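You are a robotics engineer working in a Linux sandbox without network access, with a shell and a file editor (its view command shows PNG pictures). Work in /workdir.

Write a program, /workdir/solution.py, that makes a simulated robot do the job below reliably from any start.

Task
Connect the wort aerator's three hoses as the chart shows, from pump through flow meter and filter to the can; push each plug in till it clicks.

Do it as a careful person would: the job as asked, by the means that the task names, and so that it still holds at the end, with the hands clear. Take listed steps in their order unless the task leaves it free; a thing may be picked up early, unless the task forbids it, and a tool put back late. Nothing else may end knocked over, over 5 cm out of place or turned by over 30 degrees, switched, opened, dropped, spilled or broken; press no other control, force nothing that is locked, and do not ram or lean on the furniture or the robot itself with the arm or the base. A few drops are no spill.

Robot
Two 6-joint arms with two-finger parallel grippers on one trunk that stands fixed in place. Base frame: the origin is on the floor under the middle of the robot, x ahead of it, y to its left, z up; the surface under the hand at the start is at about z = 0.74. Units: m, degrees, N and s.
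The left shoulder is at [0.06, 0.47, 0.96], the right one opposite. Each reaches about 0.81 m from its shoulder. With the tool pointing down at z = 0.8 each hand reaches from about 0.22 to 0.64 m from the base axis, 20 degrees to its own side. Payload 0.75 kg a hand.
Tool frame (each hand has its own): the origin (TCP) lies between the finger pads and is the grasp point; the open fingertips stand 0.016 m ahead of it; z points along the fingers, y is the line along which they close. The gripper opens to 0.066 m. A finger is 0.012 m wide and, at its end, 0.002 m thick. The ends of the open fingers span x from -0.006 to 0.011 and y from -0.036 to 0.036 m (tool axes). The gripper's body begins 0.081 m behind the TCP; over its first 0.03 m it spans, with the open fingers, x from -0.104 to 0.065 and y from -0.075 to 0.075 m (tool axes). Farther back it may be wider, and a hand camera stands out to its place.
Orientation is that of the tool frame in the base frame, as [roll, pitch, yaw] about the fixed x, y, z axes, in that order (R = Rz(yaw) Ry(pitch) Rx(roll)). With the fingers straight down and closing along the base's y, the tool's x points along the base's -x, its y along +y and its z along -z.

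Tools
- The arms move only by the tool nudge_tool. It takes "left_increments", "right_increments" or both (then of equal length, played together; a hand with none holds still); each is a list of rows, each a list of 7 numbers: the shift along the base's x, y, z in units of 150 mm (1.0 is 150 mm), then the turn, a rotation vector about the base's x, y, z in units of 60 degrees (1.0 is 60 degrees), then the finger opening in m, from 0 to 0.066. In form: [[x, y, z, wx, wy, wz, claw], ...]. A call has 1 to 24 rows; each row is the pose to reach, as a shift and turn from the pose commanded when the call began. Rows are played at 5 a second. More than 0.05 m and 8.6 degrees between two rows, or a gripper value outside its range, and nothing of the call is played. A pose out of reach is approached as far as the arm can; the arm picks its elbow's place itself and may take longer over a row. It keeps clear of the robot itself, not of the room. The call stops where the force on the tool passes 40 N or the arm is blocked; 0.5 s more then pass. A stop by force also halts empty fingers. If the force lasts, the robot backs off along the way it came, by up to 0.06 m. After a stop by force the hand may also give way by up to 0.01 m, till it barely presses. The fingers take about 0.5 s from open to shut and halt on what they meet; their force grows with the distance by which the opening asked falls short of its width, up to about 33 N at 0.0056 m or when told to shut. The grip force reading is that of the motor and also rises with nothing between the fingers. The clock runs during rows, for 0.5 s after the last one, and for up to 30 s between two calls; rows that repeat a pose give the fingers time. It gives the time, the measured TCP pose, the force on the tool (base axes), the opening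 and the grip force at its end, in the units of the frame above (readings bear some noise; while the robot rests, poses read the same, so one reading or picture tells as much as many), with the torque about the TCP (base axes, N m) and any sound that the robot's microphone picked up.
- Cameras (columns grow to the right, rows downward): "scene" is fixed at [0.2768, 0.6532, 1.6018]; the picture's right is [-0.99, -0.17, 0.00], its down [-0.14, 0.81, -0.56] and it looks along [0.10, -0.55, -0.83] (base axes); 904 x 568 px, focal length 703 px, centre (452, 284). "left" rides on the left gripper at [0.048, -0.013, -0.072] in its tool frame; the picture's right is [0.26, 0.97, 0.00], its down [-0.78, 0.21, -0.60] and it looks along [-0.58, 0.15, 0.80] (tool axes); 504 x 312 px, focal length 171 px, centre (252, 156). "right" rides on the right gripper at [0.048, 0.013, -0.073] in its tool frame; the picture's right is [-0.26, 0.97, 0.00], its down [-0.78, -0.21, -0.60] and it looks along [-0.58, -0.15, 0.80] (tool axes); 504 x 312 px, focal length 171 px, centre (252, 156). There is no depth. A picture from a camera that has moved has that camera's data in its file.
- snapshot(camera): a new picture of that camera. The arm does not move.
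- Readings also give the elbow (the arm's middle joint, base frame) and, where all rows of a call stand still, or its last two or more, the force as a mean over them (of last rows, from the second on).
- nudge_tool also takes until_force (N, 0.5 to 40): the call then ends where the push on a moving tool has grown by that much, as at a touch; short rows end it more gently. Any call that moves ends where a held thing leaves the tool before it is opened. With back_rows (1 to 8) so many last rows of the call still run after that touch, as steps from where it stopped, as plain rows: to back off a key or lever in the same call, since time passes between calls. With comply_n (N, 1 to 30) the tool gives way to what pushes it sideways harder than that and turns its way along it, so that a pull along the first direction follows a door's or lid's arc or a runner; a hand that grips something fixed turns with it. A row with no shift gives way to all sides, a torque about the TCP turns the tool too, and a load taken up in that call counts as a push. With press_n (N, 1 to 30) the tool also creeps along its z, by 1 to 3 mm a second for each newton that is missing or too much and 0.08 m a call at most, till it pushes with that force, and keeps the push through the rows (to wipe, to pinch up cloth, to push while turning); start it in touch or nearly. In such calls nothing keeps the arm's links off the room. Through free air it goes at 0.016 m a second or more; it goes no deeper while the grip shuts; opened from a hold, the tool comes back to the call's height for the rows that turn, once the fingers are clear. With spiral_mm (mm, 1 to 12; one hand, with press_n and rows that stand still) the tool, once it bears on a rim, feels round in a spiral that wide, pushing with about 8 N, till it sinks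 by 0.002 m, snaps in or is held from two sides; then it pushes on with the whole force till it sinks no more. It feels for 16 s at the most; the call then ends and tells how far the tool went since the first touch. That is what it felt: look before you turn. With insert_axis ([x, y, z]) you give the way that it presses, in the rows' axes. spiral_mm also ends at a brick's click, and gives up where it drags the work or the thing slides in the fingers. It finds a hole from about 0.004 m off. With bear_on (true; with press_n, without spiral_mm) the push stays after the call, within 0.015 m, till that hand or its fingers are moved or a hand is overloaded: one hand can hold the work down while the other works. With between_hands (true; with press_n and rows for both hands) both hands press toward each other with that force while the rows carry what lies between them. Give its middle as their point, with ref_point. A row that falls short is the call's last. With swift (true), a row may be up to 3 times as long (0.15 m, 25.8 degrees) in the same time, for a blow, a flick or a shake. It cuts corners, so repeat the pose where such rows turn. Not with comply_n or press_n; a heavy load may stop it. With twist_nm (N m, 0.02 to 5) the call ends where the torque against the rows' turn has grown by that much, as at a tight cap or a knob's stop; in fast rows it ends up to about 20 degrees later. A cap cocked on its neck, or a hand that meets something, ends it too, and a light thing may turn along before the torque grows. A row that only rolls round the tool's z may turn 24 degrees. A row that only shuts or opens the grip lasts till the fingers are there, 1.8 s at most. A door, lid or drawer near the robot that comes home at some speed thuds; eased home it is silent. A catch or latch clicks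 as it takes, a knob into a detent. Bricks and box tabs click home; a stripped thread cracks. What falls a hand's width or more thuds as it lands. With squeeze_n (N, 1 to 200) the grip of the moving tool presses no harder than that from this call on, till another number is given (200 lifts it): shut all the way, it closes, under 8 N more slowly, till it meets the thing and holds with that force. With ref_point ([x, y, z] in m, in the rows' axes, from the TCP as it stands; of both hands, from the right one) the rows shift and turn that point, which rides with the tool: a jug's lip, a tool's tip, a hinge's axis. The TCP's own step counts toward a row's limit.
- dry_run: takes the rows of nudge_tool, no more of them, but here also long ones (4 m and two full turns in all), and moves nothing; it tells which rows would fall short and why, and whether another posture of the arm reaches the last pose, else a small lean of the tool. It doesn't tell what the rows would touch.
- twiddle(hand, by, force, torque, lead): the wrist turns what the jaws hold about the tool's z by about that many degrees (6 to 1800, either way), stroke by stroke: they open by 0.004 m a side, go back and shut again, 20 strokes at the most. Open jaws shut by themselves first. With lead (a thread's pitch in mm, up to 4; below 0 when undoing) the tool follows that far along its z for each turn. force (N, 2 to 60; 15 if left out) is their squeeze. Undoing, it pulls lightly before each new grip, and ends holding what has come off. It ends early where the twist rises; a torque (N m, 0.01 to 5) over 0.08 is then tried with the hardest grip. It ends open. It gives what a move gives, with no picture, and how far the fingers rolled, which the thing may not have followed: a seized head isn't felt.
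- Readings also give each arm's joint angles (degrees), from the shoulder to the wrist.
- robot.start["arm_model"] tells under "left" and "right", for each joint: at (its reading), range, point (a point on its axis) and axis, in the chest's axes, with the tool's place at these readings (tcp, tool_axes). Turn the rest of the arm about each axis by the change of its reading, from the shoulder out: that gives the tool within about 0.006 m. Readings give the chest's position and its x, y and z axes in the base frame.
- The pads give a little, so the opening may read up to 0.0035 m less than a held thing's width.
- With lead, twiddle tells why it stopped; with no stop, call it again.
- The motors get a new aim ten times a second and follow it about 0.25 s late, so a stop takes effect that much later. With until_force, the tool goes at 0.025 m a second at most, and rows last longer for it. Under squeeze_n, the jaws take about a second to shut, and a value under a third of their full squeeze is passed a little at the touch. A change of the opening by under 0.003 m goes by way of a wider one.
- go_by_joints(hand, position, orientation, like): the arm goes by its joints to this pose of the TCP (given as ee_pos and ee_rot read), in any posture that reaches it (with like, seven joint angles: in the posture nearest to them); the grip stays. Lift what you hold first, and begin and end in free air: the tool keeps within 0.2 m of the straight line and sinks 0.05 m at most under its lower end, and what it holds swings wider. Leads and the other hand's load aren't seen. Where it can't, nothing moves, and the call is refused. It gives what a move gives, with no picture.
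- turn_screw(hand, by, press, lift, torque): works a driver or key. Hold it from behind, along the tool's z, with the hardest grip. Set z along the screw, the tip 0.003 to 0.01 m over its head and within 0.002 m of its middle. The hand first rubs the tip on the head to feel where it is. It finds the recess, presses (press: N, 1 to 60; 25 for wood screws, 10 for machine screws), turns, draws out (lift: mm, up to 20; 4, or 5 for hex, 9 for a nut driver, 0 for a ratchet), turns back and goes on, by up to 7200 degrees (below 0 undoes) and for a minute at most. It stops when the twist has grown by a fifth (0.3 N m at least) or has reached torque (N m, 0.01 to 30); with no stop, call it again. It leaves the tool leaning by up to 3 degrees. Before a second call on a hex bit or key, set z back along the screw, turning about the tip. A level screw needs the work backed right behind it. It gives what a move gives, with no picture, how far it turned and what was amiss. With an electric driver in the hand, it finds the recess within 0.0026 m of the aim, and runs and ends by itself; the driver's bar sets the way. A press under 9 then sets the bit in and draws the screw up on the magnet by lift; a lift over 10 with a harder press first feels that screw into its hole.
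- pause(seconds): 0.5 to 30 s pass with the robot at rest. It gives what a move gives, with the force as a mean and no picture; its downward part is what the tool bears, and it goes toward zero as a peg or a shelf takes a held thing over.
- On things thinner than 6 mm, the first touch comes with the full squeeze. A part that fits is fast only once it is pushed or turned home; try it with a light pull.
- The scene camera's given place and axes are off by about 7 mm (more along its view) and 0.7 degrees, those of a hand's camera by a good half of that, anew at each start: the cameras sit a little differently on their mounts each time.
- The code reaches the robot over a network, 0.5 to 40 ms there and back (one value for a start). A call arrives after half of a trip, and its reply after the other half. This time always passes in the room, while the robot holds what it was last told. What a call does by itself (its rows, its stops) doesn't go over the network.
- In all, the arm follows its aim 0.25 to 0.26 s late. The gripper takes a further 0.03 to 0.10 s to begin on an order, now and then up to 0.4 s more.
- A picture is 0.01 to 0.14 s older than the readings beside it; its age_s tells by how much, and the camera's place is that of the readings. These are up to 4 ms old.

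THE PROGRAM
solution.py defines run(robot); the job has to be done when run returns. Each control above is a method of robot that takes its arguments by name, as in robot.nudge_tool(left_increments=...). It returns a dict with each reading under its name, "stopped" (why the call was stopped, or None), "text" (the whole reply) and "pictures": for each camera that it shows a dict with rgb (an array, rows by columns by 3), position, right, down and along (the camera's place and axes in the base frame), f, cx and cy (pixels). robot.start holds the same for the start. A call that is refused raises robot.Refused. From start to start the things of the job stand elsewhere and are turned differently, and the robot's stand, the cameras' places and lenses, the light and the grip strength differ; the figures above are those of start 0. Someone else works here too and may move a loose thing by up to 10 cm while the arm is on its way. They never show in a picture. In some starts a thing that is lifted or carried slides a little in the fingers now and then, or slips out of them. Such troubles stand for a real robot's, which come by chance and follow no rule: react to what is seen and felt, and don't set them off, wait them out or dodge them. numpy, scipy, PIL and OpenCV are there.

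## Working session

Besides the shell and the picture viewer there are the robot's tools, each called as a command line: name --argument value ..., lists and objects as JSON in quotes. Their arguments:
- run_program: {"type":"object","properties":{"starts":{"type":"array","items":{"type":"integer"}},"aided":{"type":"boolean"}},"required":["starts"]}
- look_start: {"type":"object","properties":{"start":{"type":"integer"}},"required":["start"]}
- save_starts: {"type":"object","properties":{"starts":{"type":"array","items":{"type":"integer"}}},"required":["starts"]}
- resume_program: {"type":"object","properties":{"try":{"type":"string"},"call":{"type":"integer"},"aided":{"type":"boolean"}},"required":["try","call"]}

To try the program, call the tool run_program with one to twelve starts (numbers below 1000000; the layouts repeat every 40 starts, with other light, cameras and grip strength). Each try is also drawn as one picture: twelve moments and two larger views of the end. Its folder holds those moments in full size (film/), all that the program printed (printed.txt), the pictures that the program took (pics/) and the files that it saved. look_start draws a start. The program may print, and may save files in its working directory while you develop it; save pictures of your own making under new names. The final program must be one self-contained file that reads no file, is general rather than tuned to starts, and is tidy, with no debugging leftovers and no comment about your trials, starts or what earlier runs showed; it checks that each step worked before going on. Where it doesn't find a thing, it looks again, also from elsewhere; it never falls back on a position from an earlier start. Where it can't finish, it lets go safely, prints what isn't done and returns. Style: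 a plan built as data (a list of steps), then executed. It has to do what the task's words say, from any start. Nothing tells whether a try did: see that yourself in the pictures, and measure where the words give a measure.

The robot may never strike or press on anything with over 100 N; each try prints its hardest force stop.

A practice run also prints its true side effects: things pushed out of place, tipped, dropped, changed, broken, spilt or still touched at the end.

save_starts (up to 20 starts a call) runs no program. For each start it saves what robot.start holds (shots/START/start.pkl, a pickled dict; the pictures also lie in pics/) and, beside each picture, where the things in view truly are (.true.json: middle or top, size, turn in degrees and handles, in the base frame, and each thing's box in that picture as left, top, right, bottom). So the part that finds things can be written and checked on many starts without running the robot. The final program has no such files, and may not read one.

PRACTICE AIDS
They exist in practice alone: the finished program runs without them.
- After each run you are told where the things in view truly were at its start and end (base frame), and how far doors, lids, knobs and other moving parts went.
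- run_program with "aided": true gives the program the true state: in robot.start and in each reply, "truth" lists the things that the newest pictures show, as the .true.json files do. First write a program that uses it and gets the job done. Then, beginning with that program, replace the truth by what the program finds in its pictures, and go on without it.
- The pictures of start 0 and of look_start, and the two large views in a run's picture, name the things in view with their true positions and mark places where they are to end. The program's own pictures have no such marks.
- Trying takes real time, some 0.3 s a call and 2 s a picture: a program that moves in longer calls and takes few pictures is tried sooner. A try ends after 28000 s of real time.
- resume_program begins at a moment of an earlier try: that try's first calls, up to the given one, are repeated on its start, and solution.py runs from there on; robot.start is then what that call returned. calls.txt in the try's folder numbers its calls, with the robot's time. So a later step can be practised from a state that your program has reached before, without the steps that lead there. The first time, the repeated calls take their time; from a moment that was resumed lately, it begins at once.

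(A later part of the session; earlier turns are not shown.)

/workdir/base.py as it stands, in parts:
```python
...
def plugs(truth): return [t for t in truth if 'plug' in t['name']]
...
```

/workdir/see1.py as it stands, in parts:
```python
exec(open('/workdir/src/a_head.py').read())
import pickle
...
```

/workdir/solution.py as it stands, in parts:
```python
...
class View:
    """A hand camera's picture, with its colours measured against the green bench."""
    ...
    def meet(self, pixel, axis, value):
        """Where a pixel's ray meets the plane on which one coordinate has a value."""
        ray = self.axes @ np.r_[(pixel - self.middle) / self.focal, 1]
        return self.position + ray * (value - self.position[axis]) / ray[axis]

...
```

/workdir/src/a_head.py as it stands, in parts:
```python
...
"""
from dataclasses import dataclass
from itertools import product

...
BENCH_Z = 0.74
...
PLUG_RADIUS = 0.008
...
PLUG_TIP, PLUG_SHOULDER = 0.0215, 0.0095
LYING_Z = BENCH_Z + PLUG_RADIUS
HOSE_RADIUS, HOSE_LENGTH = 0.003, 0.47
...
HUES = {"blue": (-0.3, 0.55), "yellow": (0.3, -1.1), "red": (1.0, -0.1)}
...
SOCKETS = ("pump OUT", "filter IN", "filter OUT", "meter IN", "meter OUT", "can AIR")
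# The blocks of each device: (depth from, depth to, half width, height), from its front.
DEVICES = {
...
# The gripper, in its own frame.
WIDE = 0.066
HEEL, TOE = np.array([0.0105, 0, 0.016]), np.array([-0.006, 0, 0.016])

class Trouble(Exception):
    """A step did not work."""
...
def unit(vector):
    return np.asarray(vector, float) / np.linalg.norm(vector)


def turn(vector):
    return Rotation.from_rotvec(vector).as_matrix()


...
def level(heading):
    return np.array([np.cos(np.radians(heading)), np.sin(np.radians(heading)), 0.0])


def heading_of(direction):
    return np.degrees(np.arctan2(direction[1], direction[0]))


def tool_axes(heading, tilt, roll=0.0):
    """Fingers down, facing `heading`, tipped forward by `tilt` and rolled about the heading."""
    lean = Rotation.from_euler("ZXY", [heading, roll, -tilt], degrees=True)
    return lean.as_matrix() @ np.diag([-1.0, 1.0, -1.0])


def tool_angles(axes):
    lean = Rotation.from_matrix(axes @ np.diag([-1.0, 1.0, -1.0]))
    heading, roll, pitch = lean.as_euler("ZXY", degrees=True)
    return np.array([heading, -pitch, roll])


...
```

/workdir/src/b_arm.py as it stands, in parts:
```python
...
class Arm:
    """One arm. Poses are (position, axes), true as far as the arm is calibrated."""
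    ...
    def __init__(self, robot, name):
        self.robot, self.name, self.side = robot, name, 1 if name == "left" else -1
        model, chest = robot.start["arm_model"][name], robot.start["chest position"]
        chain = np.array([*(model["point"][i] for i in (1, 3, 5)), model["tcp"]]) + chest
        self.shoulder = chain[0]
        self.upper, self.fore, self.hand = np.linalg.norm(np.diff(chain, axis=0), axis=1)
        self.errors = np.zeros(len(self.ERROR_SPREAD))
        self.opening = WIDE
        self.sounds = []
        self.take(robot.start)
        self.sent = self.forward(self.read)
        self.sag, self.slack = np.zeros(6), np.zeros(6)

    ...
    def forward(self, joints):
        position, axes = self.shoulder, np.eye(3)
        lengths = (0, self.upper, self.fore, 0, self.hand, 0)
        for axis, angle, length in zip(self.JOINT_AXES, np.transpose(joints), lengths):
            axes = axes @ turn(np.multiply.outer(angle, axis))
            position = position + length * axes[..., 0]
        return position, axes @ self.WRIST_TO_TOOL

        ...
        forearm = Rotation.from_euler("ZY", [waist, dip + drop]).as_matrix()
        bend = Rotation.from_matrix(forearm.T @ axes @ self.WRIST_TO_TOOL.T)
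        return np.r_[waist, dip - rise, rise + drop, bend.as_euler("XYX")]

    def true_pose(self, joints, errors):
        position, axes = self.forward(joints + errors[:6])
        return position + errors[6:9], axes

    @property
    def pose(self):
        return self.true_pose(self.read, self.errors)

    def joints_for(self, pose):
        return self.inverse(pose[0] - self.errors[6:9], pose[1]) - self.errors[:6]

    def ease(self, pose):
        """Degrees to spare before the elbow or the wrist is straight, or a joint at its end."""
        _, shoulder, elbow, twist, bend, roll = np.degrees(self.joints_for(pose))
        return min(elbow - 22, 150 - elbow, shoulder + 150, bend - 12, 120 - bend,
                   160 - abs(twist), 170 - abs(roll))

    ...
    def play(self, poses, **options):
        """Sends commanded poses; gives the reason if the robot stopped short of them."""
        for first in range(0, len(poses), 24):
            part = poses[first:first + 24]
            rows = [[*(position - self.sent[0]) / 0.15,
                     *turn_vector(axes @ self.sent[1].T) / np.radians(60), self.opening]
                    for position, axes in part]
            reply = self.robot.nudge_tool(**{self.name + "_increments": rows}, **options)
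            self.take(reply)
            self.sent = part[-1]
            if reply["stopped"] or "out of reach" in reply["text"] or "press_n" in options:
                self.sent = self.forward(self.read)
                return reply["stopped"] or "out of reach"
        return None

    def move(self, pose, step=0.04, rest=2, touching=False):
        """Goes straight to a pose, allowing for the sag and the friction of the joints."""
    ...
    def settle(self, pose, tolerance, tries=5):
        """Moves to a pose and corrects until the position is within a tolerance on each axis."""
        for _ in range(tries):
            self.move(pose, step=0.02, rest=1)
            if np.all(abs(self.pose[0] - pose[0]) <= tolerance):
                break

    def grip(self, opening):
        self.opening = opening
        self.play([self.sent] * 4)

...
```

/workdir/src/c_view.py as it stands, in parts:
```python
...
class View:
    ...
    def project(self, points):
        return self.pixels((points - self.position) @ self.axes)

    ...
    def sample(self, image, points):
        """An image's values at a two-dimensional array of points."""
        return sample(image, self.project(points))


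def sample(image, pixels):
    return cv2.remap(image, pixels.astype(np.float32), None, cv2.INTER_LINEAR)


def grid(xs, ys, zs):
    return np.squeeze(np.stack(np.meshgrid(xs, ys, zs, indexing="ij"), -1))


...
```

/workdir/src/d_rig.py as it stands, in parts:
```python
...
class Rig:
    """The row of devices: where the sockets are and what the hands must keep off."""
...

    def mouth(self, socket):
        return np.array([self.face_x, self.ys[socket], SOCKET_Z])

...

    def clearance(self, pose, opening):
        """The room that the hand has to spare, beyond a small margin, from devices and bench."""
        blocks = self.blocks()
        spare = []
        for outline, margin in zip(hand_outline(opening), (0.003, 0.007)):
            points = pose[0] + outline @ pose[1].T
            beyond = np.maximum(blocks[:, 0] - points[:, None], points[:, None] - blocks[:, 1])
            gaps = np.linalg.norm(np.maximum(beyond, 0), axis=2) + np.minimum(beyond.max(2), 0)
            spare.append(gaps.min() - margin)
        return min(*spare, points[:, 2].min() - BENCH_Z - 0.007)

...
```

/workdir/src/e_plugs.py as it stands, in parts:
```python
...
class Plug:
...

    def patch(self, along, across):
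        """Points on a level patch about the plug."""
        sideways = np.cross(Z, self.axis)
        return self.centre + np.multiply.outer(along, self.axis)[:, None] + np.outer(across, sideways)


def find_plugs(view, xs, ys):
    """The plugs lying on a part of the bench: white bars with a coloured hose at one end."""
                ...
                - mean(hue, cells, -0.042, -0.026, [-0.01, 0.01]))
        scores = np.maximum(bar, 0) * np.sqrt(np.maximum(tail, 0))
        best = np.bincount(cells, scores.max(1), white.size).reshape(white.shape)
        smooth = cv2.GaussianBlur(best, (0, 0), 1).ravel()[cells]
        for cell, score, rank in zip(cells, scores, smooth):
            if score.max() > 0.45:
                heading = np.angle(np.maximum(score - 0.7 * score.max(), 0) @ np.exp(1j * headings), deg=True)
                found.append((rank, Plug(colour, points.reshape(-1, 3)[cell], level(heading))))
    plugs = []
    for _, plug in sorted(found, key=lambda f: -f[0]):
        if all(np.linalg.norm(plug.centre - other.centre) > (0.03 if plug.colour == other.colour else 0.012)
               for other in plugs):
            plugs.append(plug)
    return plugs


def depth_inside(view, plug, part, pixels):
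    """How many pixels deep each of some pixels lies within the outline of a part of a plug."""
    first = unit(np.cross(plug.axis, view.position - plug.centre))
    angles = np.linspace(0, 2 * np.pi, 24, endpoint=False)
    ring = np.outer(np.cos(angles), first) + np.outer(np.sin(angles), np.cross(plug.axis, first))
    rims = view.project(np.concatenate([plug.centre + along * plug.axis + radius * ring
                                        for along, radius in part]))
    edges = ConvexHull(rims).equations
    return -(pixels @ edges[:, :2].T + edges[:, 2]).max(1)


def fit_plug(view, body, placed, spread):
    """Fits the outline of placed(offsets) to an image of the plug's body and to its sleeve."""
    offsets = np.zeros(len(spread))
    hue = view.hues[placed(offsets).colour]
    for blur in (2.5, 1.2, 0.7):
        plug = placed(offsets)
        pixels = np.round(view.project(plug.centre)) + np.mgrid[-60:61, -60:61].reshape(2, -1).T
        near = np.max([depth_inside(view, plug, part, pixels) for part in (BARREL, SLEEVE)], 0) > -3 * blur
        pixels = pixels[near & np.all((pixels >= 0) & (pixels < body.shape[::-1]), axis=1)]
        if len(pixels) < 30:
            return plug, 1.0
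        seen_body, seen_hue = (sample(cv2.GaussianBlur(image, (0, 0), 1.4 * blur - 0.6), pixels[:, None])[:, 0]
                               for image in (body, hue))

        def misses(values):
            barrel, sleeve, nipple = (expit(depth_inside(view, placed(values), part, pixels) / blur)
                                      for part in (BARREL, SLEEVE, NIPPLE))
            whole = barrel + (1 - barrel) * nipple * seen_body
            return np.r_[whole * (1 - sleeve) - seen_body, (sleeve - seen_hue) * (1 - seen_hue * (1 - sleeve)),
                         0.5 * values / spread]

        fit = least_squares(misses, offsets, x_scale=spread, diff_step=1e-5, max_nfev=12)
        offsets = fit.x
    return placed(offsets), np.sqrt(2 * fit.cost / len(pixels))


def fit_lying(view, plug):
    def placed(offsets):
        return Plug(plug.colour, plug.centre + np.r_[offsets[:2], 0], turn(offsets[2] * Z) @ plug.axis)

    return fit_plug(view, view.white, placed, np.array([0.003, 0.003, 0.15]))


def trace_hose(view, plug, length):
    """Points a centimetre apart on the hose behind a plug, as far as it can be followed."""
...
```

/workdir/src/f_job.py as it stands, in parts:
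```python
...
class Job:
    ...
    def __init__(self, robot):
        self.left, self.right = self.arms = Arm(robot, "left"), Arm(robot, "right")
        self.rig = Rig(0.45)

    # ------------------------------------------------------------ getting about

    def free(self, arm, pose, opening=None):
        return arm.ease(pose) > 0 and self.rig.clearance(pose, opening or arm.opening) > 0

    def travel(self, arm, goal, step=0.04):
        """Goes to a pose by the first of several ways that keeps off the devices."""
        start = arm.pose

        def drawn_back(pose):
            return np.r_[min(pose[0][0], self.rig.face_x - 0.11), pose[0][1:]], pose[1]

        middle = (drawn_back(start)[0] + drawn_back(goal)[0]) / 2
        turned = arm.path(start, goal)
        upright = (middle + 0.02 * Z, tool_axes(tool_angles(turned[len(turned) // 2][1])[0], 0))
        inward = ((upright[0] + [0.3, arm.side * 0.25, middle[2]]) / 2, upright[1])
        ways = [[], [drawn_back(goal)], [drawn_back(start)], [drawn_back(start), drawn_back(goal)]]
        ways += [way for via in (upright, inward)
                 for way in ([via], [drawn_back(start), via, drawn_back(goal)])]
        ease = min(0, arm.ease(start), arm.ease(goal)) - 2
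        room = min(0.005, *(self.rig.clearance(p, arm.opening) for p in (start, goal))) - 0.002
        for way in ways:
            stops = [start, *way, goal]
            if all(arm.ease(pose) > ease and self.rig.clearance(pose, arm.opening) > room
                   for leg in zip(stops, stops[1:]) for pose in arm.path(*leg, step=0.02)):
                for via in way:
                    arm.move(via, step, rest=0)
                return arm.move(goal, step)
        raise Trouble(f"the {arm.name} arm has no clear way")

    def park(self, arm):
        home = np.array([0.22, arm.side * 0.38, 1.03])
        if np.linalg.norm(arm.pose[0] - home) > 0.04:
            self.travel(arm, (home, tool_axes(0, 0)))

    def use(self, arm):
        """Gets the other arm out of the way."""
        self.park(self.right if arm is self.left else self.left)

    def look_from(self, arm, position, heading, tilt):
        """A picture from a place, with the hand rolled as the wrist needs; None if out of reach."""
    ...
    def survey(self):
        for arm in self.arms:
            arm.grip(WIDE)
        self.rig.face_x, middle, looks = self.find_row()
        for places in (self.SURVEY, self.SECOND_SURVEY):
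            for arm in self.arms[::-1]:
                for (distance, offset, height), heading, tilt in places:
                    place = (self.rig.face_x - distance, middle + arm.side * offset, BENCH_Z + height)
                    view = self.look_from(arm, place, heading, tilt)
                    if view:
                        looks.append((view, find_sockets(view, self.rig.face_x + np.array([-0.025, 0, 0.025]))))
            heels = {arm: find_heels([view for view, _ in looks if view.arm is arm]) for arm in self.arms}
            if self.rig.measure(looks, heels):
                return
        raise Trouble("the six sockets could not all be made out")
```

```bash
cd /workdir; python - <<'E'
s=open('/workdir/src/e_plugs.py').read()
s=s.replace('''    def patch(self, along, across):
        """Points on a level patch about the plug."""
        sideways = np.cross(Z, self.axis)
        return self.centre + np.multiply.outer(along, self.axis)[:, None] + np.outer(across, sideways)

''','''    def moved(self, pose):
        return Plug(self.colour, pose[0] + pose[1] @ self.centre, pose[1] @ self.axis)

''')
old=s[s.index("    plugs = []\n    for _, plug in sorted(found"):s.index("def depth_inside")]
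s=s.replace(old,'''    plugs = []
    for _, plug in sorted(found, key=lambda f: -f[0]):
        if not any(plug.colour == other.colour and distance(plug.centre, other.centre) < 0.03 for other in plugs):
            plugs.append(plug)
    fits = sorted((fit_lying(view, plug) for plug in plugs), key=lambda fit: fit[1])
    return [plug for rank, (plug, _) in enumerate(fits)
            if all(distance(plug.centre, better.centre) > 0.013 for better, _ in fits[:rank])]


''')
s=s.replace('''        pixels = np.round(view.project(plug.centre)) + np.mgrid[-60:61, -60:61].reshape(2, -1).T
''','''        reach = int(8 + 0.06 * view.focal / distance(view.position, plug.centre))
        pixels = np.round(view.project(plug.centre)) + np.mgrid[-reach:reach, -reach:reach].reshape(2, -1).T
''')
s=s.replace("diff_step=1e-5, max_nfev=12","max_nfev=8, xtol=1e-3, ftol=1e-3")
s+='''

def find_clutter(view, plugs, own, xs, ys):
    """Points on the bench that are taken by other hoses and plugs than a given one."""
    points = grid(np.arange(*xs, 0.002), np.arange(*ys, 0.002), BENCH_Z + 0.004)
    hue = np.max([hue for colour, hue in view.hues.items() if colour != own.colour], 0)
    bodies = [plug.centre + along * plug.axis + across * np.cross(Z, plug.axis)
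              for plug in plugs if plug is not own
              for along, across in product(np.linspace(-0.02, 0.02, 9), (-0.007, 0, 0.007))]
    return np.concatenate([points[view.sample(hue, points) > 0.7], np.reshape(bodies, (-1, 3))])


def is_clear(clutter, point, heading, half_length, half_width):
    along, across = np.array([level(heading), level(heading + 90)]) @ (clutter - point).T
    return not np.any((abs(along) < half_length) & (abs(across) < half_width))


@dataclass
class Grip:
    """A way to take hold of something that lies on the bench."""
    arm: Arm
    point: np.ndarray
    radius: float
    heading: float
    tilt: float
    roll: float
    opening: float

    def pose(self, raised=0.0):
        """The pose with the shut fingertips on the bench, or raised from there along the way in."""
        axes, down = tool_axes(self.heading, self.tilt, self.roll), tool_axes(self.heading, 0, self.roll)[:, 2]
        position = self.point - axes @ (HEEL + TOE) / 2
        corners = [corner + side * (self.radius + 0.001) * Y for corner in (HEEL, TOE) for side in (1, -1)]
        lowest = position[2] + np.min(corners @ axes[2])
        return position + down * (BENCH_Z + raised - lowest) / down[2], axes
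'''
open('/workdir/src/e_plugs.py','w').write(s)
s=open('/workdir/src/a_head.py').read()
s=s.replace('''def turn(vector):''','''def distance(first, second):
    return np.linalg.norm(first - second)


def inverted(pose):
    return -pose[0] @ pose[1], pose[1].T


def turn(vector):''')
s=s.replace('''# The blocks of each device''','''CHART = (("pump OUT", "meter IN"), ("meter OUT", "filter IN"), ("filter OUT", "can AIR"))
# The blocks of each device''')
open('/workdir/src/a_head.py','w').write(s)
s=open('/workdir/src/f_job.py').read()
s=s.replace("for (distance, offset, height), heading, tilt in places:","for (back, offset, height), heading, tilt in places:").replace("self.rig.face_x - distance, middle","self.rig.face_x - back, middle")
s=s.replace('''        self.rig = Rig(0.45)
''','''        self.rig = Rig(0.45)
        self.hoses = {}
        self.clutter = np.zeros((0, 3))
''')
open('/workdir/src/f_job.py','w').write(s)
s=open('/workdir/src/b_arm.py').read()
s=s.replace('''        self.sounds = []
''','''        self.sounds, self.held = [], None
''')
s=s.replace('''            if reply["stopped"] or "out of reach" in reply["text"] or "press_n" in options:
                self.sent = self.forward(self.read)
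                return reply["stopped"] or "out of reach"
''','''            stopped = reply["stopped"] or ("out of reach" if "out of reach" in reply["text"] else None)
            if stopped or "press_n" in options:
                self.sent = self.forward(self.read + self.sag)
                return stopped
''')
open('/workdir/src/b_arm.py','w').write(s)
E
grep -rh -i -E "snap|pop" runs/00[3-6]_start0/printed.txt | head -12 | cut -c1-700; grep -n -i -B2 -A12 "spiral" exp1full.py | head -80
```

```text
    time: 23.3 | left_ee_pos: [0.502, 0.3211, 0.799] | left_ee_rot: [180.0, 28.4, -179.9] | left_contact_force: [-0.9, 0.2, 2.3] | left_mean force: [-13.72, 3.92, 5.31] | left_wrist_torque: [-0.16, -0.04, 0.08] | left_grip_width: 0.0144 | left_grip_force: 32.6 | left_joint angles: [23.2, 25.8, 0.0, 114.0, -38.6, 17.5, 58.0] | left joints allow a turn about the tool's z of: [230.0, -120.0] | the left tool went since the first touch: [0.0062, -0.0005, -0.0009] | heard: snap | stopped in row 10 (left hand): it sank and bears again, or is held from two sides; the commanded pose is now the measured one
```

```bash
cd /workdir; cat runs/00[4-7]_start0/printed.txt | sed -e 's/left_ee_rot[^|]*|//; s/left_joint angles[^|]*|//; s/left joints allow[^|]*|//; s/left_wrist_torque[^|]*|//; s/left_elbow[^|]*|//' | cut -c1-420 | tail -42
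```

```text
t=22.4 left cmd [0.2  0.45 1.05] err mm [-3.3  1.   1. ] deg [-0.6  0.2  0.1] F [-0.3, 0.0, -4.1] q [7.0, -42.7, 0.0, 127.0, 0.6, 96.0, 7.2] w 0.0662 None []
t=24.7 right cmd [ 0.36 -0.3   0.95] err mm [-4.9  0.4  0. ] deg [ 0.4  0.6 -0. ] F [-4.5, -2.4, -1.3] q [29.6, 0.6, 0.0, 110.8, 0.7, 68.9, 29.3] w 0.0661 None []
t=26.2 right cmd [ 0.36 -0.15  0.95] err mm [-2.5 -3.6  1.7] deg [0.3 0.2 0.2] F [-5.5, -4.7, -0.3] q [46.6, 16.9, 0.0, 88.2, 0.5, 74.9, 46.2] w 0.0661 None []
t=28.4 right cmd [ 0.4  -0.32  0.84] err mm [-2.3  0.4  7.9] deg [ 0.9 -0.1  0.6] F [1.2, 0.4, 2.6] q [36.7, 7.3, 0.0, 143.2, -110.9, 25.9, 140.8] w 0.0661 None []
t=29.6 right cmd [ 0.4  -0.24  0.84] err mm [-4.6 -3.5  3.4] deg [0.5 0.  0.9] F [-2.9, -3.5, 1.8] q [49.0, 14.3, 0.0, 132.6, -91.3, 31.4, 130.0] w 0.0661 None []
t=30.7 right cmd [ 0.4  -0.16  0.84] err mm [-3.4 -2.1  1.3] deg [ 0.4 -0.1  0.9] F [-2.9, -5.4, 2.1] q [57.4, 22.8, 0.0, 117.6, -75.9, 37.3, 119.5] w 0.0661 None []
t=31.8 right cmd [ 0.4  -0.08  0.84] err mm [-2.9 -1.9  0.1] deg [-0.   0.   0.9] F [-2.2, -6.2, 2.0] q [63.1, 32.1, 0.0, 99.9, -64.0, 44.0, 109.1] w 0.0661 None []
t=33.0 right cmd [0.4  0.   0.84] err mm [ 0.1 -4.9 -2.3] deg [-0.1 -0.   0.9] F [-3.5, -8.1, 1.4] q [66.8, 43.4, 0.0, 78.5, -55.2, 51.9, 99.2] w 0.0661 None []
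t=34.3 right cmd [ 0.33 -0.05  0.87] err mm [ -0.3  -2.9 -10.7] deg [-1.1  0.6  0.9] F [2.9, 8.6, -5.9] q [75.6, 32.6, 0.0, 100.6, -70.1, 56.8, 121.1] w 0.0661 None []
t=36.0 right cmd [ 0.33 -0.2   0.87] err mm [-2.3 -2.  -0.5] deg [-0.6  0.1  0.7] F [0.5, 5.9, -4.6] q [68.6, 13.3, 0.0, 134.4, -86.0, 49.6, 138.6] w 0.0661 None []
t=39.0 right cmd [ 0.2  -0.45  1.05] err mm [0.3 0.6 3. ] deg [0.8 0.  0. ] F [-2.4, -0.6, -3.2] q [7.2, -42.1, 0.0, 126.3, 0.8, 95.7, 7.2] w 0.0661 None []
t=17.2 left cmd [0.49 0.32 0.8 ] err mm [-5.9  4.1 -0.3] deg [-0.5  0.2 -0.1] F [-4.7, 2.1, 3.0] q [23.9, 23.4, 0.0, 119.4, -50.3, 14.5, 70.5] w 0.0145 None []
    plug [0.488 0.323 0.79 ] yaw -98.0 tilt 90 from hose: head -2.3 pitch 0.0 rel tcp [ 3.9 -1.1 -9.7]
    time: 22.3 | left_ee_pos: [0.5019, 0.3212, 0.7986] |  left_contact_force: [-2.7, 0.6, 4.2] | left_mean force: [-13.37, 4.06, 5.45] |  left_grip_width: 0.0145 | left_grip_force: 32.8 |   the left tool went since the first touch: [0.0062, -0.0004, -0.0004] | heard: snap | stopped in row 10 (left hand): it sank and bears again, or is held from two sides; the commanded pose is now the measured one
    plug [0.506 0.321 0.79 ] yaw -80.0 tilt 91 from hose: head -2.3 pitch 2.3 rel tcp [ 4.1 -0.2 -8.6]
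t=23.4 left cmd [0.4979 0.3212 0.7986] err mm [3.9 0.  0. ] deg [ 0.  -0.3  0.1] F [8.4, -2.3, -0.9] q [23.3, 25.8, 0.0, 114.2, -40.2, 17.3, 59.8] w 0.0144 None []
    plug [0.506 0.321 0.79 ] yaw -75.0 tilt 91 from hose: head -2.3 pitch 2.3 rel tcp [ 4.2 -0.2 -8.6]
     heard None
t=24.6 left cmd [0.4939 0.3212 0.7986] err mm [6.8 0.1 0.2] deg [-0.1 -0.6 -0.2] F [16.1, -6.4, -5.4] q [23.3, 25.6, 0.0, 114.8, -41.5, 16.5, 60.8] w 0.0144 None []
    plug [0.505 0.321 0.79 ] yaw -71.0 tilt 91 from hose: head -2.3 pitch 2.3 rel tcp [ 4.3 -0.3 -8.8]
     heard None
t=25.7 left cmd [0.4899 0.3212 0.7986] err mm [4.  0.4 0.3] deg [-0.  -0.3 -0.3] F [10.2, -2.7, -4.3] q [23.6, 24.9, 0.0, 116.1, -42.1, 16.5, 61.7] w 0.0144 None []
    plug [0.498 0.321 0.79 ] yaw -76.0 tilt 91 from hose: head -2.3 pitch 2.3 rel tcp [ 4.1 -0.6 -8.9]
     heard None
t=26.8 left cmd [0.4859 0.3212 0.7986] err mm [ 1.2  1.3 -2.1] deg [ 0.3  0.1 -0.2] F [5.8, -1.9, -4.4] q [24.0, 24.5, 0.0, 117.3, -43.5, 16.5, 63.5] w 0.0144 None []
    plug [0.491 0.322 0.787] yaw -83.0 tilt 91 from hose: head -2.3 pitch 0.0 rel tcp [ 3.9 -0.5 -9.5]
     heard pop
t=27.9 left cmd [0.4819 0.3212 0.7986] err mm [ 2.   1.3 -4. ] deg [ 0.4  0.4 -0.2] F [7.5, -3.6, -5.4] q [24.2, 24.5, 0.0, 117.8, -44.1, 16.5, 64.3] w 0.0144 None []
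    plug [0.488 0.322 0.785] yaw -88.0 tilt 90 from hose: head -2.2 pitch 0.0 rel tcp [ 4.1 -0.5 -9.6]
     heard None
t=29.0 left cmd [0.4779 0.3212 0.7986] err mm [ 1.5  1.2 -4.3] deg [ 0.5  0.4 -0.1] F [7.5, -2.4, -5.7] q [24.6, 24.1, 0.0, 118.7, -45.6, 16.4, 66.2] w 0.0144 None []
    plug [0.483 0.322 0.785] yaw -89.0 tilt 90 from hose: head -2.3 pitch 0.0 rel tcp [ 3.6 -0.4 -9.3]
     heard None
t=30.1 left cmd [0.4739 0.3212 0.7986] err mm [ 2.2  1.2 -4.8] deg [ 0.5  0.4 -0.1] F [6.8, -2.8, -4.3] q [24.8, 23.8, 0.0, 119.4, -46.8, 16.2, 67.6] w 0.0144 None []
    plug [0.48  0.322 0.784] yaw -89.0 tilt 90 from hose: head -2.3 pitch 0.0 rel tcp [ 3.9 -0.4 -9.8]
     heard None
t=31.3 left cmd [0.4699 0.3212 0.7986] err mm [ 2.1  1.6 -3.9] deg [ 0.5  0.4 -0.1] F [7.4, -3.9, -4.2] q [25.0, 23.2, 0.0, 120.3, -47.9, 16.1, 68.9] w 0.0144 None []
    plug [0.476 0.322 0.785] yaw -88.0 tilt 90 from hose: head -2.3 pitch 0.0 rel tcp [ 4.  -0.8 -9.7]
     heard None
t=32.4 left cmd [0.4659 0.3212 0.7986] err mm [ 1.4  2.4 -3.6] deg [ 0.5  0.3 -0.1] F [7.7, -2.8, -5.3] q [25.3, 22.7, 0.0, 121.3, -49.3, 15.9, 70.6] w 0.0144 None []
    plug [0.471 0.323 0.785] yaw -89.0 tilt 90 from hose: head -2.3 pitch 0.0 rel tcp [  3.7  -0.6 -10. ]
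     heard None
```

```bash
cd /workdir; sed -i 's/self.sent = self.forward(self.read + self.sag)/self.sent = self.forward(self.read)/' src/b_arm.py
cat > src/g_job.py <<'E'

    # ------------------------------------------------------------ finding plugs

    @property
    def bench(self):
        """The x and y ranges in which the hoses may lie."""
        return (0.1, self.rig.face_x + 0.07), (self.rig.ys["can AIR"] - 0.25, self.rig.ys["pump OUT"] + 0.28)

    def loose_plugs(self, view):
        seats = [view.meet(view.project(self.rig.seat(socket)), 2, LYING_Z) for socket in self.rig.seated]
        return [plug for plug in find_plugs(view, *self.bench)
                if all(distance(plug.centre, seat) > 0.03 for seat in seats)]

    def scan(self, arm):
        """Yields views of an arm's half of the bench, each from another place, with their plugs."""
        face_x, y = self.rig.face_x, self.rig.middle + arm.side * 0.24
        for x, offset, z, tilt in ((face_x - 0.22, 0, 1.0, 14), (0.25, 0.03, 1.0, 0), (face_x - 0.17, -0.13, 0.97, 15),
                                   (face_x - 0.17, 0.12, 0.95, 20), (0.28, -0.2, 1.0, 3), (face_x - 0.15, 0, 0.88, 25)):
            arm.grip(WIDE)
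            view = self.look_from(arm, (x, y + arm.side * offset, z), 0, tilt)
            if view:
                yield view, self.loose_plugs(view)

    def choose_hoses(self):
        """The hose that lies nearest to the devices goes in first, so that no other covers it."""
        nearest = dict.fromkeys(HUES, 0.0)
        for arm in self.arms:
            for _, plugs in islice(self.scan(arm), 1):
                for plug in plugs:
                    nearest[plug.colour] = max(nearest[plug.colour], plug.centre[0])
        for ends, colour in zip(CHART, sorted(nearest, key=nearest.get, reverse=True)):
            self.hoses.update(dict.fromkeys(ends, colour))

    def search(self, arm, colour):
        """A view of the loose plug of a hose that is nearest to an arm's side, and that plug."""
        found = []
        for scout in (arm, self.other(arm)):
            for view, plugs in self.scan(scout):
                found += [(view, plugs, plug) for plug in plugs if plug.colour == colour]
                found.sort(key=lambda f: arm.side * f[2].centre[1])
                if found and (colour in self.rig.seated.values() or scout is not arm
                              or arm.side * (found[-1][2].centre[1] - self.rig.middle) > 0):
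                    view, plugs, plug = found[-1]
                    self.clutter = find_clutter(view, plugs, plug, *self.bench)
                    return view, plug
        raise Trouble(f"no loose plug of the {colour} hose is in sight")

    # ------------------------------------------------------------ taking hold

    def possible(self, grip):
        return (is_clear(self.clutter, grip.point, grip.heading, 0.012, grip.opening / 2 + 0.003)
                and all(self.free(grip.arm, grip.pose(raised), grip.opening) for raised in (0, 0.05)))

    def plug_grips(self, arm, plug, swings, rolls, tilts):
        """Grips on a plug's barrel, the straightest first. Shutting the fingers lines it up."""
        for swing, roll, tilt in sorted(product(swings, rolls, tilts),
                                        key=lambda c: (c[0] / 12) ** 2 + (c[1] / 9) ** 2):
            for play in (0.014, 0.007):
                yield Grip(arm, plug.centre - 0.0035 * plug.axis, PLUG_RADIUS, heading_of(plug.axis) + swing,
                           tilt, roll, 2 * PLUG_RADIUS + play + 0.0004 * abs(swing))

    def working_grip(self, arm, plug):
        """A grip with which the plug can be pushed home, if there is one."""
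        grips = self.plug_grips(arm, plug, (0, 8, -8, 16, -16, 24, -24), (0, 5, -5, 10, -10, 15, -15), [GRIP_TILT])
        return next(filter(self.possible, grips), None)

    def rough_grips(self, view, plug):
        """Any grips on a plug or on its hose that will do to move it, the nearest first."""
        arms = sorted(self.arms, key=lambda arm: distance(arm.shoulder, plug.centre))
        rolls, tilts = (0, 12, -12, 24, -24, 36, -36), (10, 28, -15)
        for arm in arms:
            yield from self.plug_grips(arm, plug, (0, 15, -15, 30, -30), rolls[:5], tilts)
        trail = trace_hose(view, plug, 0.26)
        for ahead, point, behind in zip(trail[::2], trail[1::2], trail[2::2]):
            for arm, roll, tilt, swing in product(arms, rolls, tilts, (0, 20, -20, 180)):
                yield Grip(arm, point, HOSE_RADIUS, heading_of(ahead - behind) + swing, tilt, roll, 0.024)

    def hover(self, grip):
        self.use(grip.arm)
        position, axes = grip.pose(0.05)
        above = position + 0.04 * Z, axes
        if distance(grip.arm.pose[0], position) > 0.04 and self.free(grip.arm, above, grip.opening):
            grip.arm.opening = grip.opening
            self.travel(grip.arm, above, rest=0)
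        grip.arm.opening = grip.opening
        self.travel(grip.arm, (position, axes))

    def look_again(self, arm, plug):
        view = arm.look()
        plugs = self.loose_plugs(view)
        same = [p for p in plugs if p.colour == plug.colour and distance(p.centre, plug.centre) < 0.15]
        if not same:
            raise Trouble(f"the {plug.colour} plug is no longer where it was")
        plug = min(same, key=lambda p: distance(p.centre, plug.centre))
        far = np.linalg.norm(self.clutter - plug.centre, axis=1) > 0.04
        self.clutter = np.concatenate([self.clutter[far], find_clutter(view, plugs, plug, *self.bench)])
        return view, plug

    def take(self, grip):
        arm = grip.arm
        arm.opening = grip.opening
        arm.settle(grip.pose(0.02), 0.0012, tries=3)
        arm.move(grip.pose(-0.003), step=0.012, rest=1, touching=True)
        arm.grip(0.0)
        if not 2 * grip.radius - 0.0035 < arm.width < 2 * grip.radius + 0.0005:
            raise Trouble(f"the {arm.name} fingers shut on {1000 * arm.width:.1f} mm")

    def lift(self, arm, height):
        """Takes what is held out from under the sockets and up to a height."""
        position, axes = arm.pose
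        back = max(0.0, position[0] - self.rig.face_x + 0.08)
        if back > 0.02:
            self.travel(arm, (position + [-back, 0, 0.015], axes), step=0.015, rest=0)
        arm.move((np.r_[position[:2], height] - back * X, axes), step=0.025, rest=0)

    def let_go(self, arm):
        """Opens the fingers and draws them off along their length, then upward."""
        arm.grip(max(arm.opening, 0.03))
        arm.held = None
        position, axes = arm.pose
        arm.move((position + 0.03 * Z - 0.01 * axes[:, 2], axes), step=0.02, rest=0)
        arm.move((position + 0.08 * Z - 0.03 * axes[:, 2], axes), rest=0)

    # ------------------------------------------------------------ moving a plug to a better place

    def lay_out(self, grip, plug, socket):
        """The same grip at a free place in front of a socket, where the plug is easily picked up."""
        arm, spots = self.arm_for(socket), []
        anchors = [self.rig.seat(s) - 0.06 * X for s, colour in self.rig.seated.items() if colour == plug.colour]
        for back, aside, heading in product(np.arange(0.12, 0.27, 0.02), np.arange(-0.08, 0.25, 0.02), (0, 25, 50, 75)):
            spot = Plug(plug.colour, np.array([self.rig.face_x - back, self.rig.ys[socket] + arm.side * aside, LYING_Z]),
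                        level(arm.side * heading))
            if (spot.centre[0] > 0.27 and distance(spot.centre, plug.centre) > 0.03
                    and all(distance(spot.centre, anchor) < HOSE_LENGTH - 0.07 for anchor in anchors)):
                spots.append(spot)
        spots.sort(key=lambda s: distance(s.centre, plug.centre) + 0.03 * distance(s.axis, plug.axis))
        for room, spot in product((0.04, 0.025), spots):
            swing = heading_of(spot.axis) - heading_of(plug.axis)
            point = spot.centre + turn(np.radians(swing) * Z) @ (grip.point - plug.centre)
            laid = replace(grip, point=point, heading=grip.heading + swing)
            again = next(self.plug_grips(arm, spot, [0], [0, 10, -10], [GRIP_TILT]))
            if (is_clear(self.clutter, spot.centre, again.heading, room, room)
                    and arm.ease(again.pose()) > 6 and self.possible(again) and self.possible(laid)):
                return laid
        return None

    def set_down(self, grip):
        self.travel(grip.arm, grip.pose(0.05), step=0.025, rest=1)
        grip.arm.move(grip.pose(0.002), step=0.02, rest=1, touching=True)
        self.let_go(grip.arm)

    def shift(self, view, plug, socket, skip):
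        """Moves a plug that cannot be picked up properly where it lies."""
        for grip in islice(filter(self.possible, self.rough_grips(view, plug)), skip, skip + 12):
            lined_up = replace(plug, axis=level(grip.heading)) if grip.radius == PLUG_RADIUS else plug
            laid = self.lay_out(grip, lined_up, socket)
            if laid:
                self.hover(grip)
                self.take(grip)
                self.lift(grip.arm, BENCH_Z + 0.06)
                return self.set_down(laid)
        raise Trouble(f"the {plug.colour} plug lies where neither hand can take it")

    def pick_up(self, socket, attempt):
        arm = self.arm_for(socket)
        for _ in range(4):
            view, plug = self.search(arm, self.hoses[socket])
            grip = self.working_grip(arm, plug)
            while grip:
                self.hover(grip)
                view, plug = self.look_again(arm, plug)
                before, grip = grip, self.working_grip(arm, plug)
                if grip and distance(grip.point, before.point) < 0.02:
                    self.take(grip)
                    centre = grip.point + 0.0035 * level(grip.heading)
                    arm.held = Plug(plug.colour, centre, level(grip.heading)).moved(inverted(arm.pose))
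                    arm.held.centre[1], arm.held.axis = 0, unit(arm.held.axis * [1, 0, 1])
                    return self.lift(arm, CARRY_Z)
            self.shift(view, plug, socket, attempt)
        raise Trouble(f"the {self.hoses[socket]} plug stays out of reach")

    # ------------------------------------------------------------ plugging in

    def aim(self, arm, socket):
        """The hand's pose with its plug home in a socket, rolled as wrist and devices allow."""
        tilt = np.degrees(np.arctan2(arm.held.axis[2], -arm.held.axis[0]))
        poses = []
        for extra, roll in product((0, 2, -2, 4), range(-35, 36, 5)):
            axes = tool_axes(0, tilt + extra, roll)
            middle = arm.held.centre + PLUG_TIP * arm.held.axis
            position = self.rig.seat(socket) + PLUG_TIP * X - axes @ middle
            ease = min(arm.ease((position - back * X, axes)) for back in (0, 0.05, 0.11))
            body = self.rig.clearance((position, axes), arm.width, fingers=False)
            if ease > 0 and body > -0.003:
                poses.append((min(ease, 14) + 1000 * min(body, 0.004) - 0.15 * abs(roll) - 2 * abs(extra), (position, axes)))
        if not poses:
            raise Trouble(f"the plug sits askew in the {arm.name} fingers")
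        return max(poses, key=lambda p: p[0])[1]

    def push_home(self, socket):
        arm = self.arm_for(socket)
        position, axes = self.aim(arm, socket)
        self.travel(arm, (np.r_[position[:2], CARRY_Z] - 0.11 * X, axes), step=0.025, rest=0)
        for _ in range(3):
            arm.move((position - 0.10 * X, axes), step=0.025)
            self.measure_held(arm)
            position, axes = self.aim(arm, socket)
            arm.move((position - 0.04 * X, axes), step=0.025)
            self.dev_look(arm, "near")
            arm.settle((position - 0.017 * X, axes), [0.0015, 0.0008, 0.0008])
            self.dev_look(arm, "before")
            arm.sounds.clear()
            arm.play([arm.sent] * 10, press_n=15, insert_axis=[1, 0, 0], spiral_mm=5)
            self.dev_look(arm, "pushed")
            if "snap" not in arm.sounds and arm.pose[0][0] > position[0] - 0.008:
                arm.move((np.r_[position[0] + 0.008, arm.pose[0][1:]], arm.pose[1]), step=0.004, touching=True)
                self.dev_look(arm, "pushed more")
            if "snap" in arm.sounds:
                self.rig.seated[socket] = arm.held.colour
                self.let_go(arm)
                self.dev_look(arm, "after", 2)
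                return
            arm.move((arm.pose[0] - 0.025 * X, arm.pose[1]), step=0.01, rest=0)
        raise Trouble(f"the plug does not click into {socket}")

    def measure_held(self, arm):
        self.dev_look(arm, "gate")

    def recover(self):
        """Puts down whatever is held and takes the hands off the bench."""
        for arm in self.arms:
            if arm.opening == 0 and arm.width > 0.002 and arm.pose[0][2] > BENCH_Z + 0.025:
                position, axes = arm.pose
                position[0] = min(position[0], self.rig.face_x - 0.13)
                arm.move((position, axes), step=0.025, rest=0)
                heading, tilt, _ = tool_angles(axes)
                grips = (Grip(arm, position, arm.width / 2, heading, min(tilt, GRIP_TILT), roll, 0.03)
                         for roll in (0, 10, -10, 20, -20, 30, -30))
                self.set_down(max(grips, key=lambda grip: min(arm.ease(grip.pose()), 5)))
            elif arm.pose[0][2] < CARRY_Z + 0.01:
                self.let_go(arm)

    def plug_in(self, socket):
        for attempt in range(6):
            try:
                self.pick_up(socket, attempt)
                return self.push_home(socket)
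            except Trouble as trouble:
                print(f"{socket}: {trouble}")
                self.recover()
        raise Trouble(f"{socket} could not be connected")

    def withdraw(self):
        for arm in self.arms:
            self.park(arm)


PLAN = [
    (Job.survey,),
    (Job.choose_hoses,),
    *((Job.plug_in, socket) for ends in CHART for socket in ends),
    (Job.withdraw,),
]


def run(robot):
    job = Job(robot)
    try:
        for step, *arguments in PLAN:
            step(job, *arguments)
    except Trouble as trouble:
        print(f"Not finished: {trouble}")
E
python - <<'E'
s=open('/workdir/src/a_head.py').read()
s=s.replace("from dataclasses import dataclass\nfrom itertools import product","from dataclasses import dataclass, replace\nfrom itertools import islice, product")
s=s.replace('''WIDE = 0.066
''','''WIDE, GRIP_TILT, CARRY_Z = 0.066, 32, BENCH_Z + 0.095
''')
open('/workdir/src/a_head.py','w').write(s)
s=open('/workdir/src/f_job.py').read()
s=s.replace("def travel(self, arm, goal, step=0.04):","def travel(self, arm, goal, step=0.04, rest=2):").replace("return arm.move(goal, step)","return arm.move(goal, step, rest)")
s=s.replace('''self.park(self.right if arm is self.left else self.left)''','''self.park(self.other(arm))''')
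s=s.replace('''    def free(self, arm''','''    def other(self, arm):
        return self.right if arm is self.left else self.left

    def arm_for(self, socket):
        return self.left if self.rig.ys[socket] > self.rig.middle else self.right

    def free(self, arm''')
s=s.replace("opening or arm.opening)","opening or arm.span)").replace("self.rig.clearance(p, arm.opening)","self.rig.clearance(p, arm.span)").replace("self.rig.clearance(pose, arm.opening)","self.rig.clearance(pose, arm.span)")
s=s.replace("self.travel(arm, (home, tool_axes(0, 0)))","self.travel(arm, (home, tool_axes(0, 0)), rest=0)")
open('/workdir/src/f_job.py','w').write(s)
s=open('/workdir/src/b_arm.py').read()
s=s.replace('''    def joints_for(''','''    @property
    def span(self):
        return max(self.opening, self.width)

    def joints_for(''')
s=s.replace('''        self.opening = opening
        self.play([self.sent] * 4)''','''        if opening != self.opening:
            self.opening = opening
            self.play([self.sent] * 4)''')
open('/workdir/src/b_arm.py','w').write(s)
s=open('/workdir/src/d_rig.py').read()
s=s.replace('''    def mouth(self, socket):''','''    @property
    def middle(self):
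        return (max(self.ys.values()) + min(self.ys.values())) / 2

    def mouth(self, socket):''')
s=s.replace("def clearance(self, pose, opening):","def clearance(self, pose, opening, fingers=True):")
s=s.replace("return min(*spare, points[:, 2].min() - BENCH_Z - 0.007)","return min(*spare[not fingers:], points[:, 2].min() - BENCH_Z - 0.007)")
open('/workdir/src/d_rig.py','w').write(s)
E
sed -i 's/\[a-f\]_/[a-g]_/' ld.py
cat > dev_tail2.py <<'E'

import pickle, time, traceback
np.set_printoptions(precision=1, suppress=True, linewidth=200)
_run=run
def run(robot):
    LOG=[]; ST=dict(job=None,t=0,tag='',socket='')
    def tplugs(tr):
        out=[]
        for t in tr or []:
            if t['name']=='hose plug':
                c=np.array(t['centre'])
                hs=[(np.linalg.norm(np.array(k)-c),np.array(k),x['name'].split()[0]) for x in tr if 'corners' in x and x['name'].endswith('hose') for k in x['corners']]
                if not hs: continue
                d,e,col=min(hs,key=lambda t:abs(t[0]-0.0255)); out.append(dict(p=c,u=unit(c-e),colour=col,tilt=t.get('tilt')))
        return out
    def look(self):
        r=self.robot.snapshot(camera=self.name); LOG.append(dict(arm=self.name,pic=r['pictures'][self.name],read=self.read,truth=r.get('truth'),opening=self.opening,tag=ST['tag'],socket=ST['socket'],held=self.held and (self.held.colour,self.held.centre.copy(),self.held.axis.copy()),width=self.width,seated=dict(ST['job'].rig.seated)))
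        return View(r['pictures'][self.name],self)
    Arm.look=look
    _take=Arm.take
    def take(self,reply):
        ST['t']=reply.get('time',0); _take(self,reply)
        if reply.get('heard') not in (None,'snap') or (reply.get('stopped') and 'sank' not in reply['stopped']): print('   !',ST['t'],self.name,reply.get('heard'),reply.get('stopped'))
    Arm.take=take
    def dev_look(self,arm,tag,rest=0):
        if rest: arm.play([arm.sent]*rest)
        ST['tag']=tag; arm.look(); ST['tag']=''
        if arm.held:
            m=arm.held.moved(arm.pose); fx=self.rig.face_x; sh=np.array([fx-(0.4635+0.05*round((fx-0.4635)/0.05)),0,0])
            T=tplugs(LOG[-1]['truth'])
            if T:
                t=min(T,key=lambda t:distance(t['p'],m.centre)); y0=self.rig.ys['pump OUT']; y0=0.17+0.05*round((y0-0.17)/0.05)
                seat=np.array([fx-sh[0]-0.0095,y0+[0,-.145,-.215,-.33,-.40,-.56][SOCKETS.index(ST['socket'])],0.79])
                if tag!='near': print('  %-7s'%tag,'t=%.0f'%ST['t'],'model',1000*(m.centre-self.rig.seat(ST['socket'])),'true',1000*(t['p']-seat),'tilt',t['tilt'],'head %.0f'%heading_of(t['u']),arm.sounds if 'push' in tag else '')
    Job.dev_look=dev_look
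    def wrapm(name,f):
        g=getattr(Job,name)
        def h(self,*a,**k):
            ST['job']=self; return f(g,self,*a,**k)
        setattr(Job,name,h)
    def w_take(g,self,grip):
        try: g(self,grip)
        finally: print('  take t=%.0f'%ST['t'],grip.arm.name,'r%.0f'%(1000*grip.radius),1000*(grip.point-[self.rig.face_x,self.rig.ys['pump OUT'],0])[:2],'h%.0f t%.0f r%.0f o%.0f'%(grip.heading,grip.tilt,grip.roll,1000*grip.opening),'off',1000*(grip.arm.pose[0]-grip.pose()[0]),'w %.1f'%(1000*grip.arm.width))
    wrapm('take',w_take)
    def w_plug(g,self,s): ST['socket']=s; print(s,self.hoses[s]); return g(self,s)
    wrapm('plug_in',w_plug)
    wrapm('survey',lambda g,self:g(self))
    def w_la(g,self,*a):
        ST['tag']='hover'
        try: return g(self,*a)
        finally: ST['tag']=''
    wrapm('look_again',w_la)
    def w_sd(g,self,grip): print('  set down',1000*(grip.point-[self.rig.face_x,self.rig.ys['pump OUT'],0])[:2],'h%.0f'%grip.heading); return g(self,grip)
    wrapm('set_down',w_sd)
    try: _run(robot)
    except Exception: print(traceback.format_exc()[-900:])
    job=ST['job']; print('END t=%.0f'%ST['t'],len(job.rig.seated),'pics',len(LOG),'cpu %.0f'%time.process_time())
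    pickle.dump(dict(log=LOG,start={k:v for k,v in robot.start.items() if k!='pictures'},errors={a.name:a.errors for a in job.arms},face_x=job.rig.face_x,ys=job.rig.ys),open('log.pkl','wb'))
E
cat src/[a-g]_*.py dev_tail2.py > solution.py; python -c "import solution"; python t2.py
```

```text
225 0.11795282363891602
[1.138  1.1783 0.8179 1.1461 1.1873 0.7852 0.1606 0.3702]
[2.6015 3.3196 2.5125 2.5955 3.4225 2.409  0.2024 0.6201]
[ 5.2991  5.9484 11.8881  5.0287  6.2453 12.0783  0.4398  0.6855]
```

run_program --starts '[0]' --aided true

```text
start 0: the program crashed; ended at 5 s after 3 calls; force stops 0; side effects: none; picture: runs/014_start0/film.png
truly, at the start (base frame, m): yellow hose middle [0.369, 0.141, 0.744]; hose plug middle [0.38, 0.403, 0.748], turned 179.0 degrees; hose plug middle [0.381, -0.12, 0.748], turned 1.0 degrees; red hose middle [0.287, 0.09, 0.744]; hose plug middle [0.312, 0.35, 0.748], turned 176.0 degrees; hose plug middle [0.284, -0.172, 0.748], turned -2.0 degrees; blue hose middle [0.428, 0.067, 0.744]; hose plug middle [0.405, 0.328, 0.748], turned -173.0 degrees; hose plug middle [0.473, -0.19, 0.748], turned 8.0 degrees
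truly, at the end (base frame, m): yellow hose middle [0.369, 0.141, 0.744]; hose plug middle [0.38, 0.403, 0.748], turned 179.0 degrees; hose plug middle [0.381, -0.12, 0.748], turned 1.0 degrees; red hose middle [0.287, 0.09, 0.744]; hose plug middle [0.312, 0.35, 0.748], turned 176.0 degrees; hose plug middle [0.284, -0.172, 0.748], turned -2.0 degrees; blue hose middle [0.428, 0.067, 0.744]; hose plug middle [0.405, 0.328, 0.748], turned -173.0 degrees; hose plug middle [0.473, -0.19, 0.748], turned 8.0 degrees
 view = self.look_from(arm, (x, arm.side * y, z), 0, tilt)
  File "solution.py", line 693, in look_from
    return arm.look()
           ~~~~~~~~^^
  File "solution.py", line 1016, in look
    r=self.robot.snapshot(camera=self.name); LOG.append(dict(arm=self.name,pic=r['pictures'][self.name],read=self.read,truth=r.get('truth'),opening=self.opening,tag=ST['tag'],socket=ST['socket'],held=self.held and (self.held.colour,self.held.centre.copy(),self.held.axis.copy()),width=self.width,seated=dict(ST['job'].rig.seated)))
                                                                                                                                                                                                                                                                                                                    ^^^^^^^^^^^^^
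AttributeError: 'NoneType' object has no attribute 'rig'

Traceback (most recent call last):
  File "solution.py", line 1056, in run
    job=ST['job']; print('END t=%.0f'%ST['t'],len(job.rig.seated),'pics',len(LOG),'cpu %.0f'%time.process_time())
                                                  ^^^^^^^
AttributeError: 'NoneType' object has no attribute 'rig'
```

```bash
cd /workdir; python - <<'E'
s=open('/workdir/src/g_job.py').read()
s=s.replace('(Job.survey,)','("survey",)').replace('(Job.choose_hoses,)','("choose_hoses",)').replace('(Job.plug_in, socket)','("plug_in", socket)').replace('(Job.withdraw,)','("withdraw",)').replace("step(job, *arguments)","getattr(job, step)(*arguments)")
open('/workdir/src/g_job.py','w').write(s)
E
cat src/[a-g]_*.py dev_tail2.py > solution.py
```

```text
(no output)
```

run_program --starts '[0]' --aided true

```text
start 0: the program ran to its end; ended at 269 s after 156 calls; force stops 0; side effects: none; picture: runs/015_start0/film.png
truly, at the start (base frame, m): yellow hose middle [0.369, 0.141, 0.744]; hose plug middle [0.38, 0.403, 0.748], turned 179.0 degrees; hose plug middle [0.381, -0.12, 0.748], turned 1.0 degrees; red hose middle [0.287, 0.09, 0.744]; hose plug middle [0.312, 0.35, 0.748], turned 176.0 degrees; hose plug middle [0.284, -0.172, 0.748], turned -2.0 degrees; blue hose middle [0.428, 0.067, 0.744]; hose plug middle [0.405, 0.328, 0.748], turned -173.0 degrees; hose plug middle [0.473, -0.19, 0.748], turned 8.0 degrees
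truly, at the end (base frame, m): yellow hose middle [0.289, 0.168, 0.745]; hose plug middle [0.384, 0.402, 0.748], turned 166.0 degrees; hose plug middle [0.302, -0.071, 0.748], turned 21.0 degrees; red hose middle [0.286, 0.09, 0.744]; hose plug middle [0.312, 0.35, 0.748], turned 177.0 degrees; hose plug middle [0.284, -0.172, 0.748], turned -2.0 degrees; blue hose middle [0.317, 0.196, 0.758]; hose plug middle [0.506, 0.32, 0.79], turned 88.0 degrees; hose plug middle [0.294, -0.029, 0.748], turned -149.0 degrees
pump OUT blue
  take t=72 left r8 [-109.6    5.7] h98 t32 r0 o30 off [ 1.2 -2.   0.6] w 14.4
  gate    t=80 model [-100.4   -1.7    2.1] true [-101.   -2.    2.] tilt 90 head 0 
  before  t=86 model [-15.4   1.5   1.2] true [-16.   1.   1.] tilt 91 head 0 
  pushed  t=90 model [2.7 0.8 0. ] true [ 2. -0.  0.] tilt 91 head 0 ['snap']
meter IN blue
  take t=111 right r8 [ -68.1 -423.7] h-70 t32 r0 o30 off [-1.9  0.8  1. ] w 14.4
  gate    t=118 model [-98.8  -2.2  -1.3] true [-101.   -2.   -1.] tilt 88 head 0 
  before  t=124 model [-17.5  -0.2  -0. ] true [-20.  -1.   1.] tilt 89 head -2 
  pushed  t=143 model [18.  15.5 14.4] true [16. 15. 16.] tilt 90 head 4 []
  pushed more t=146 model [17.8 10.  18.8] true [16.  9. 20.] tilt 90 head 2 []
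  gate    t=149 model [-46.  -39.4  26.1] true [-49. -39.  27.] tilt 94 head -5 
  before  t=156 model [-17.8   0.3  -3. ] true [-20.  -0.  -2.] tilt 92 head 0 
  pushed  t=164 model [18.5 13.4 16.2] true [15. 13. 17.] tilt 91 head 2 []
  pushed more t=172 model [-39.2  62.6  17.7] true [-42.  62.  18.] tilt 89 head 7 []
  gate    t=177 model [-143.3   35.1  -12. ] true [-146.   35.  -12.] tilt 90 head 4 
  before  t=184 model [-16.7  -1.4  -0.7] true [-20.  -2.   0.] tilt 92 head -2 
  pushed  t=204 model [19.  15.1 15.2] true [16. 14. 16.] tilt 91 head 4 []
  pushed more t=206 model [18.7  5.9 18.6] true [16.  5. 20.] tilt 91 head 2 []
meter IN: the plug does not click into meter IN
  set down [-130.  -344.8] h1
meter IN: the blue plug lies where neither hand can take it
meter IN: the blue plug lies where neither hand can take it
  take t=239 right r3 [-180.7 -297.8] h122 t10 r0 o24 off [-1.2 -0.5  1.6] w 4.6
  set down [-264.4 -284. ] h120
meter IN: the blue plug lies where neither hand can take it
meter IN: the blue plug lies where neither hand can take it
meter IN: the blue plug lies where neither hand can take it
Not finished: meter IN could not be connected
END t=269 1 pics 47 cpu 24
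```

```bash
cd /workdir; ls runs/015_start0; sed -n 60,100p runs/015_start0/calls.txt | cut -c1-260
```

```text
calls.txt
film
film.png
log.pkl
pics
printed.txt
solution.py
60 95.4 s nudge_tool
61 95.4 s snapshot
62 98.4 s nudge_tool
63 100.9 s nudge_tool
64 100.9 s snapshot
65 105.3 s nudge_tool
66 106.7 s nudge_tool
67 106.7 s snapshot
68 108.3 s nudge_tool
69 109.6 s nudge_tool
70 111.1 s nudge_tool
71 113.0 s nudge_tool
72 116.4 s nudge_tool
73 117.9 s nudge_tool
74 117.9 s snapshot
75 119.8 s nudge_tool
76 119.8 s snapshot
77 120.9 s nudge_tool
78 121.9 s nudge_tool
79 122.8 s nudge_tool
80 123.7 s nudge_tool
81 123.7 s snapshot
82 143.3 s nudge_tool
83 143.3 s snapshot
84 146.0 s nudge_tool
85 146.0 s snapshot
86 147.2 s nudge_tool
87 149.3 s nudge_tool
88 149.3 s snapshot
89 151.2 s nudge_tool
90 151.2 s snapshot
91 152.6 s nudge_tool
92 153.5 s nudge_tool
93 154.4 s nudge_tool
94 155.3 s nudge_tool
95 156.2 s nudge_tool
96 156.2 s snapshot
97 164.4 s nudge_tool
98 164.4 s snapshot
99 169.8 s nudge_tool
100 171.9 s nudge_tool
```

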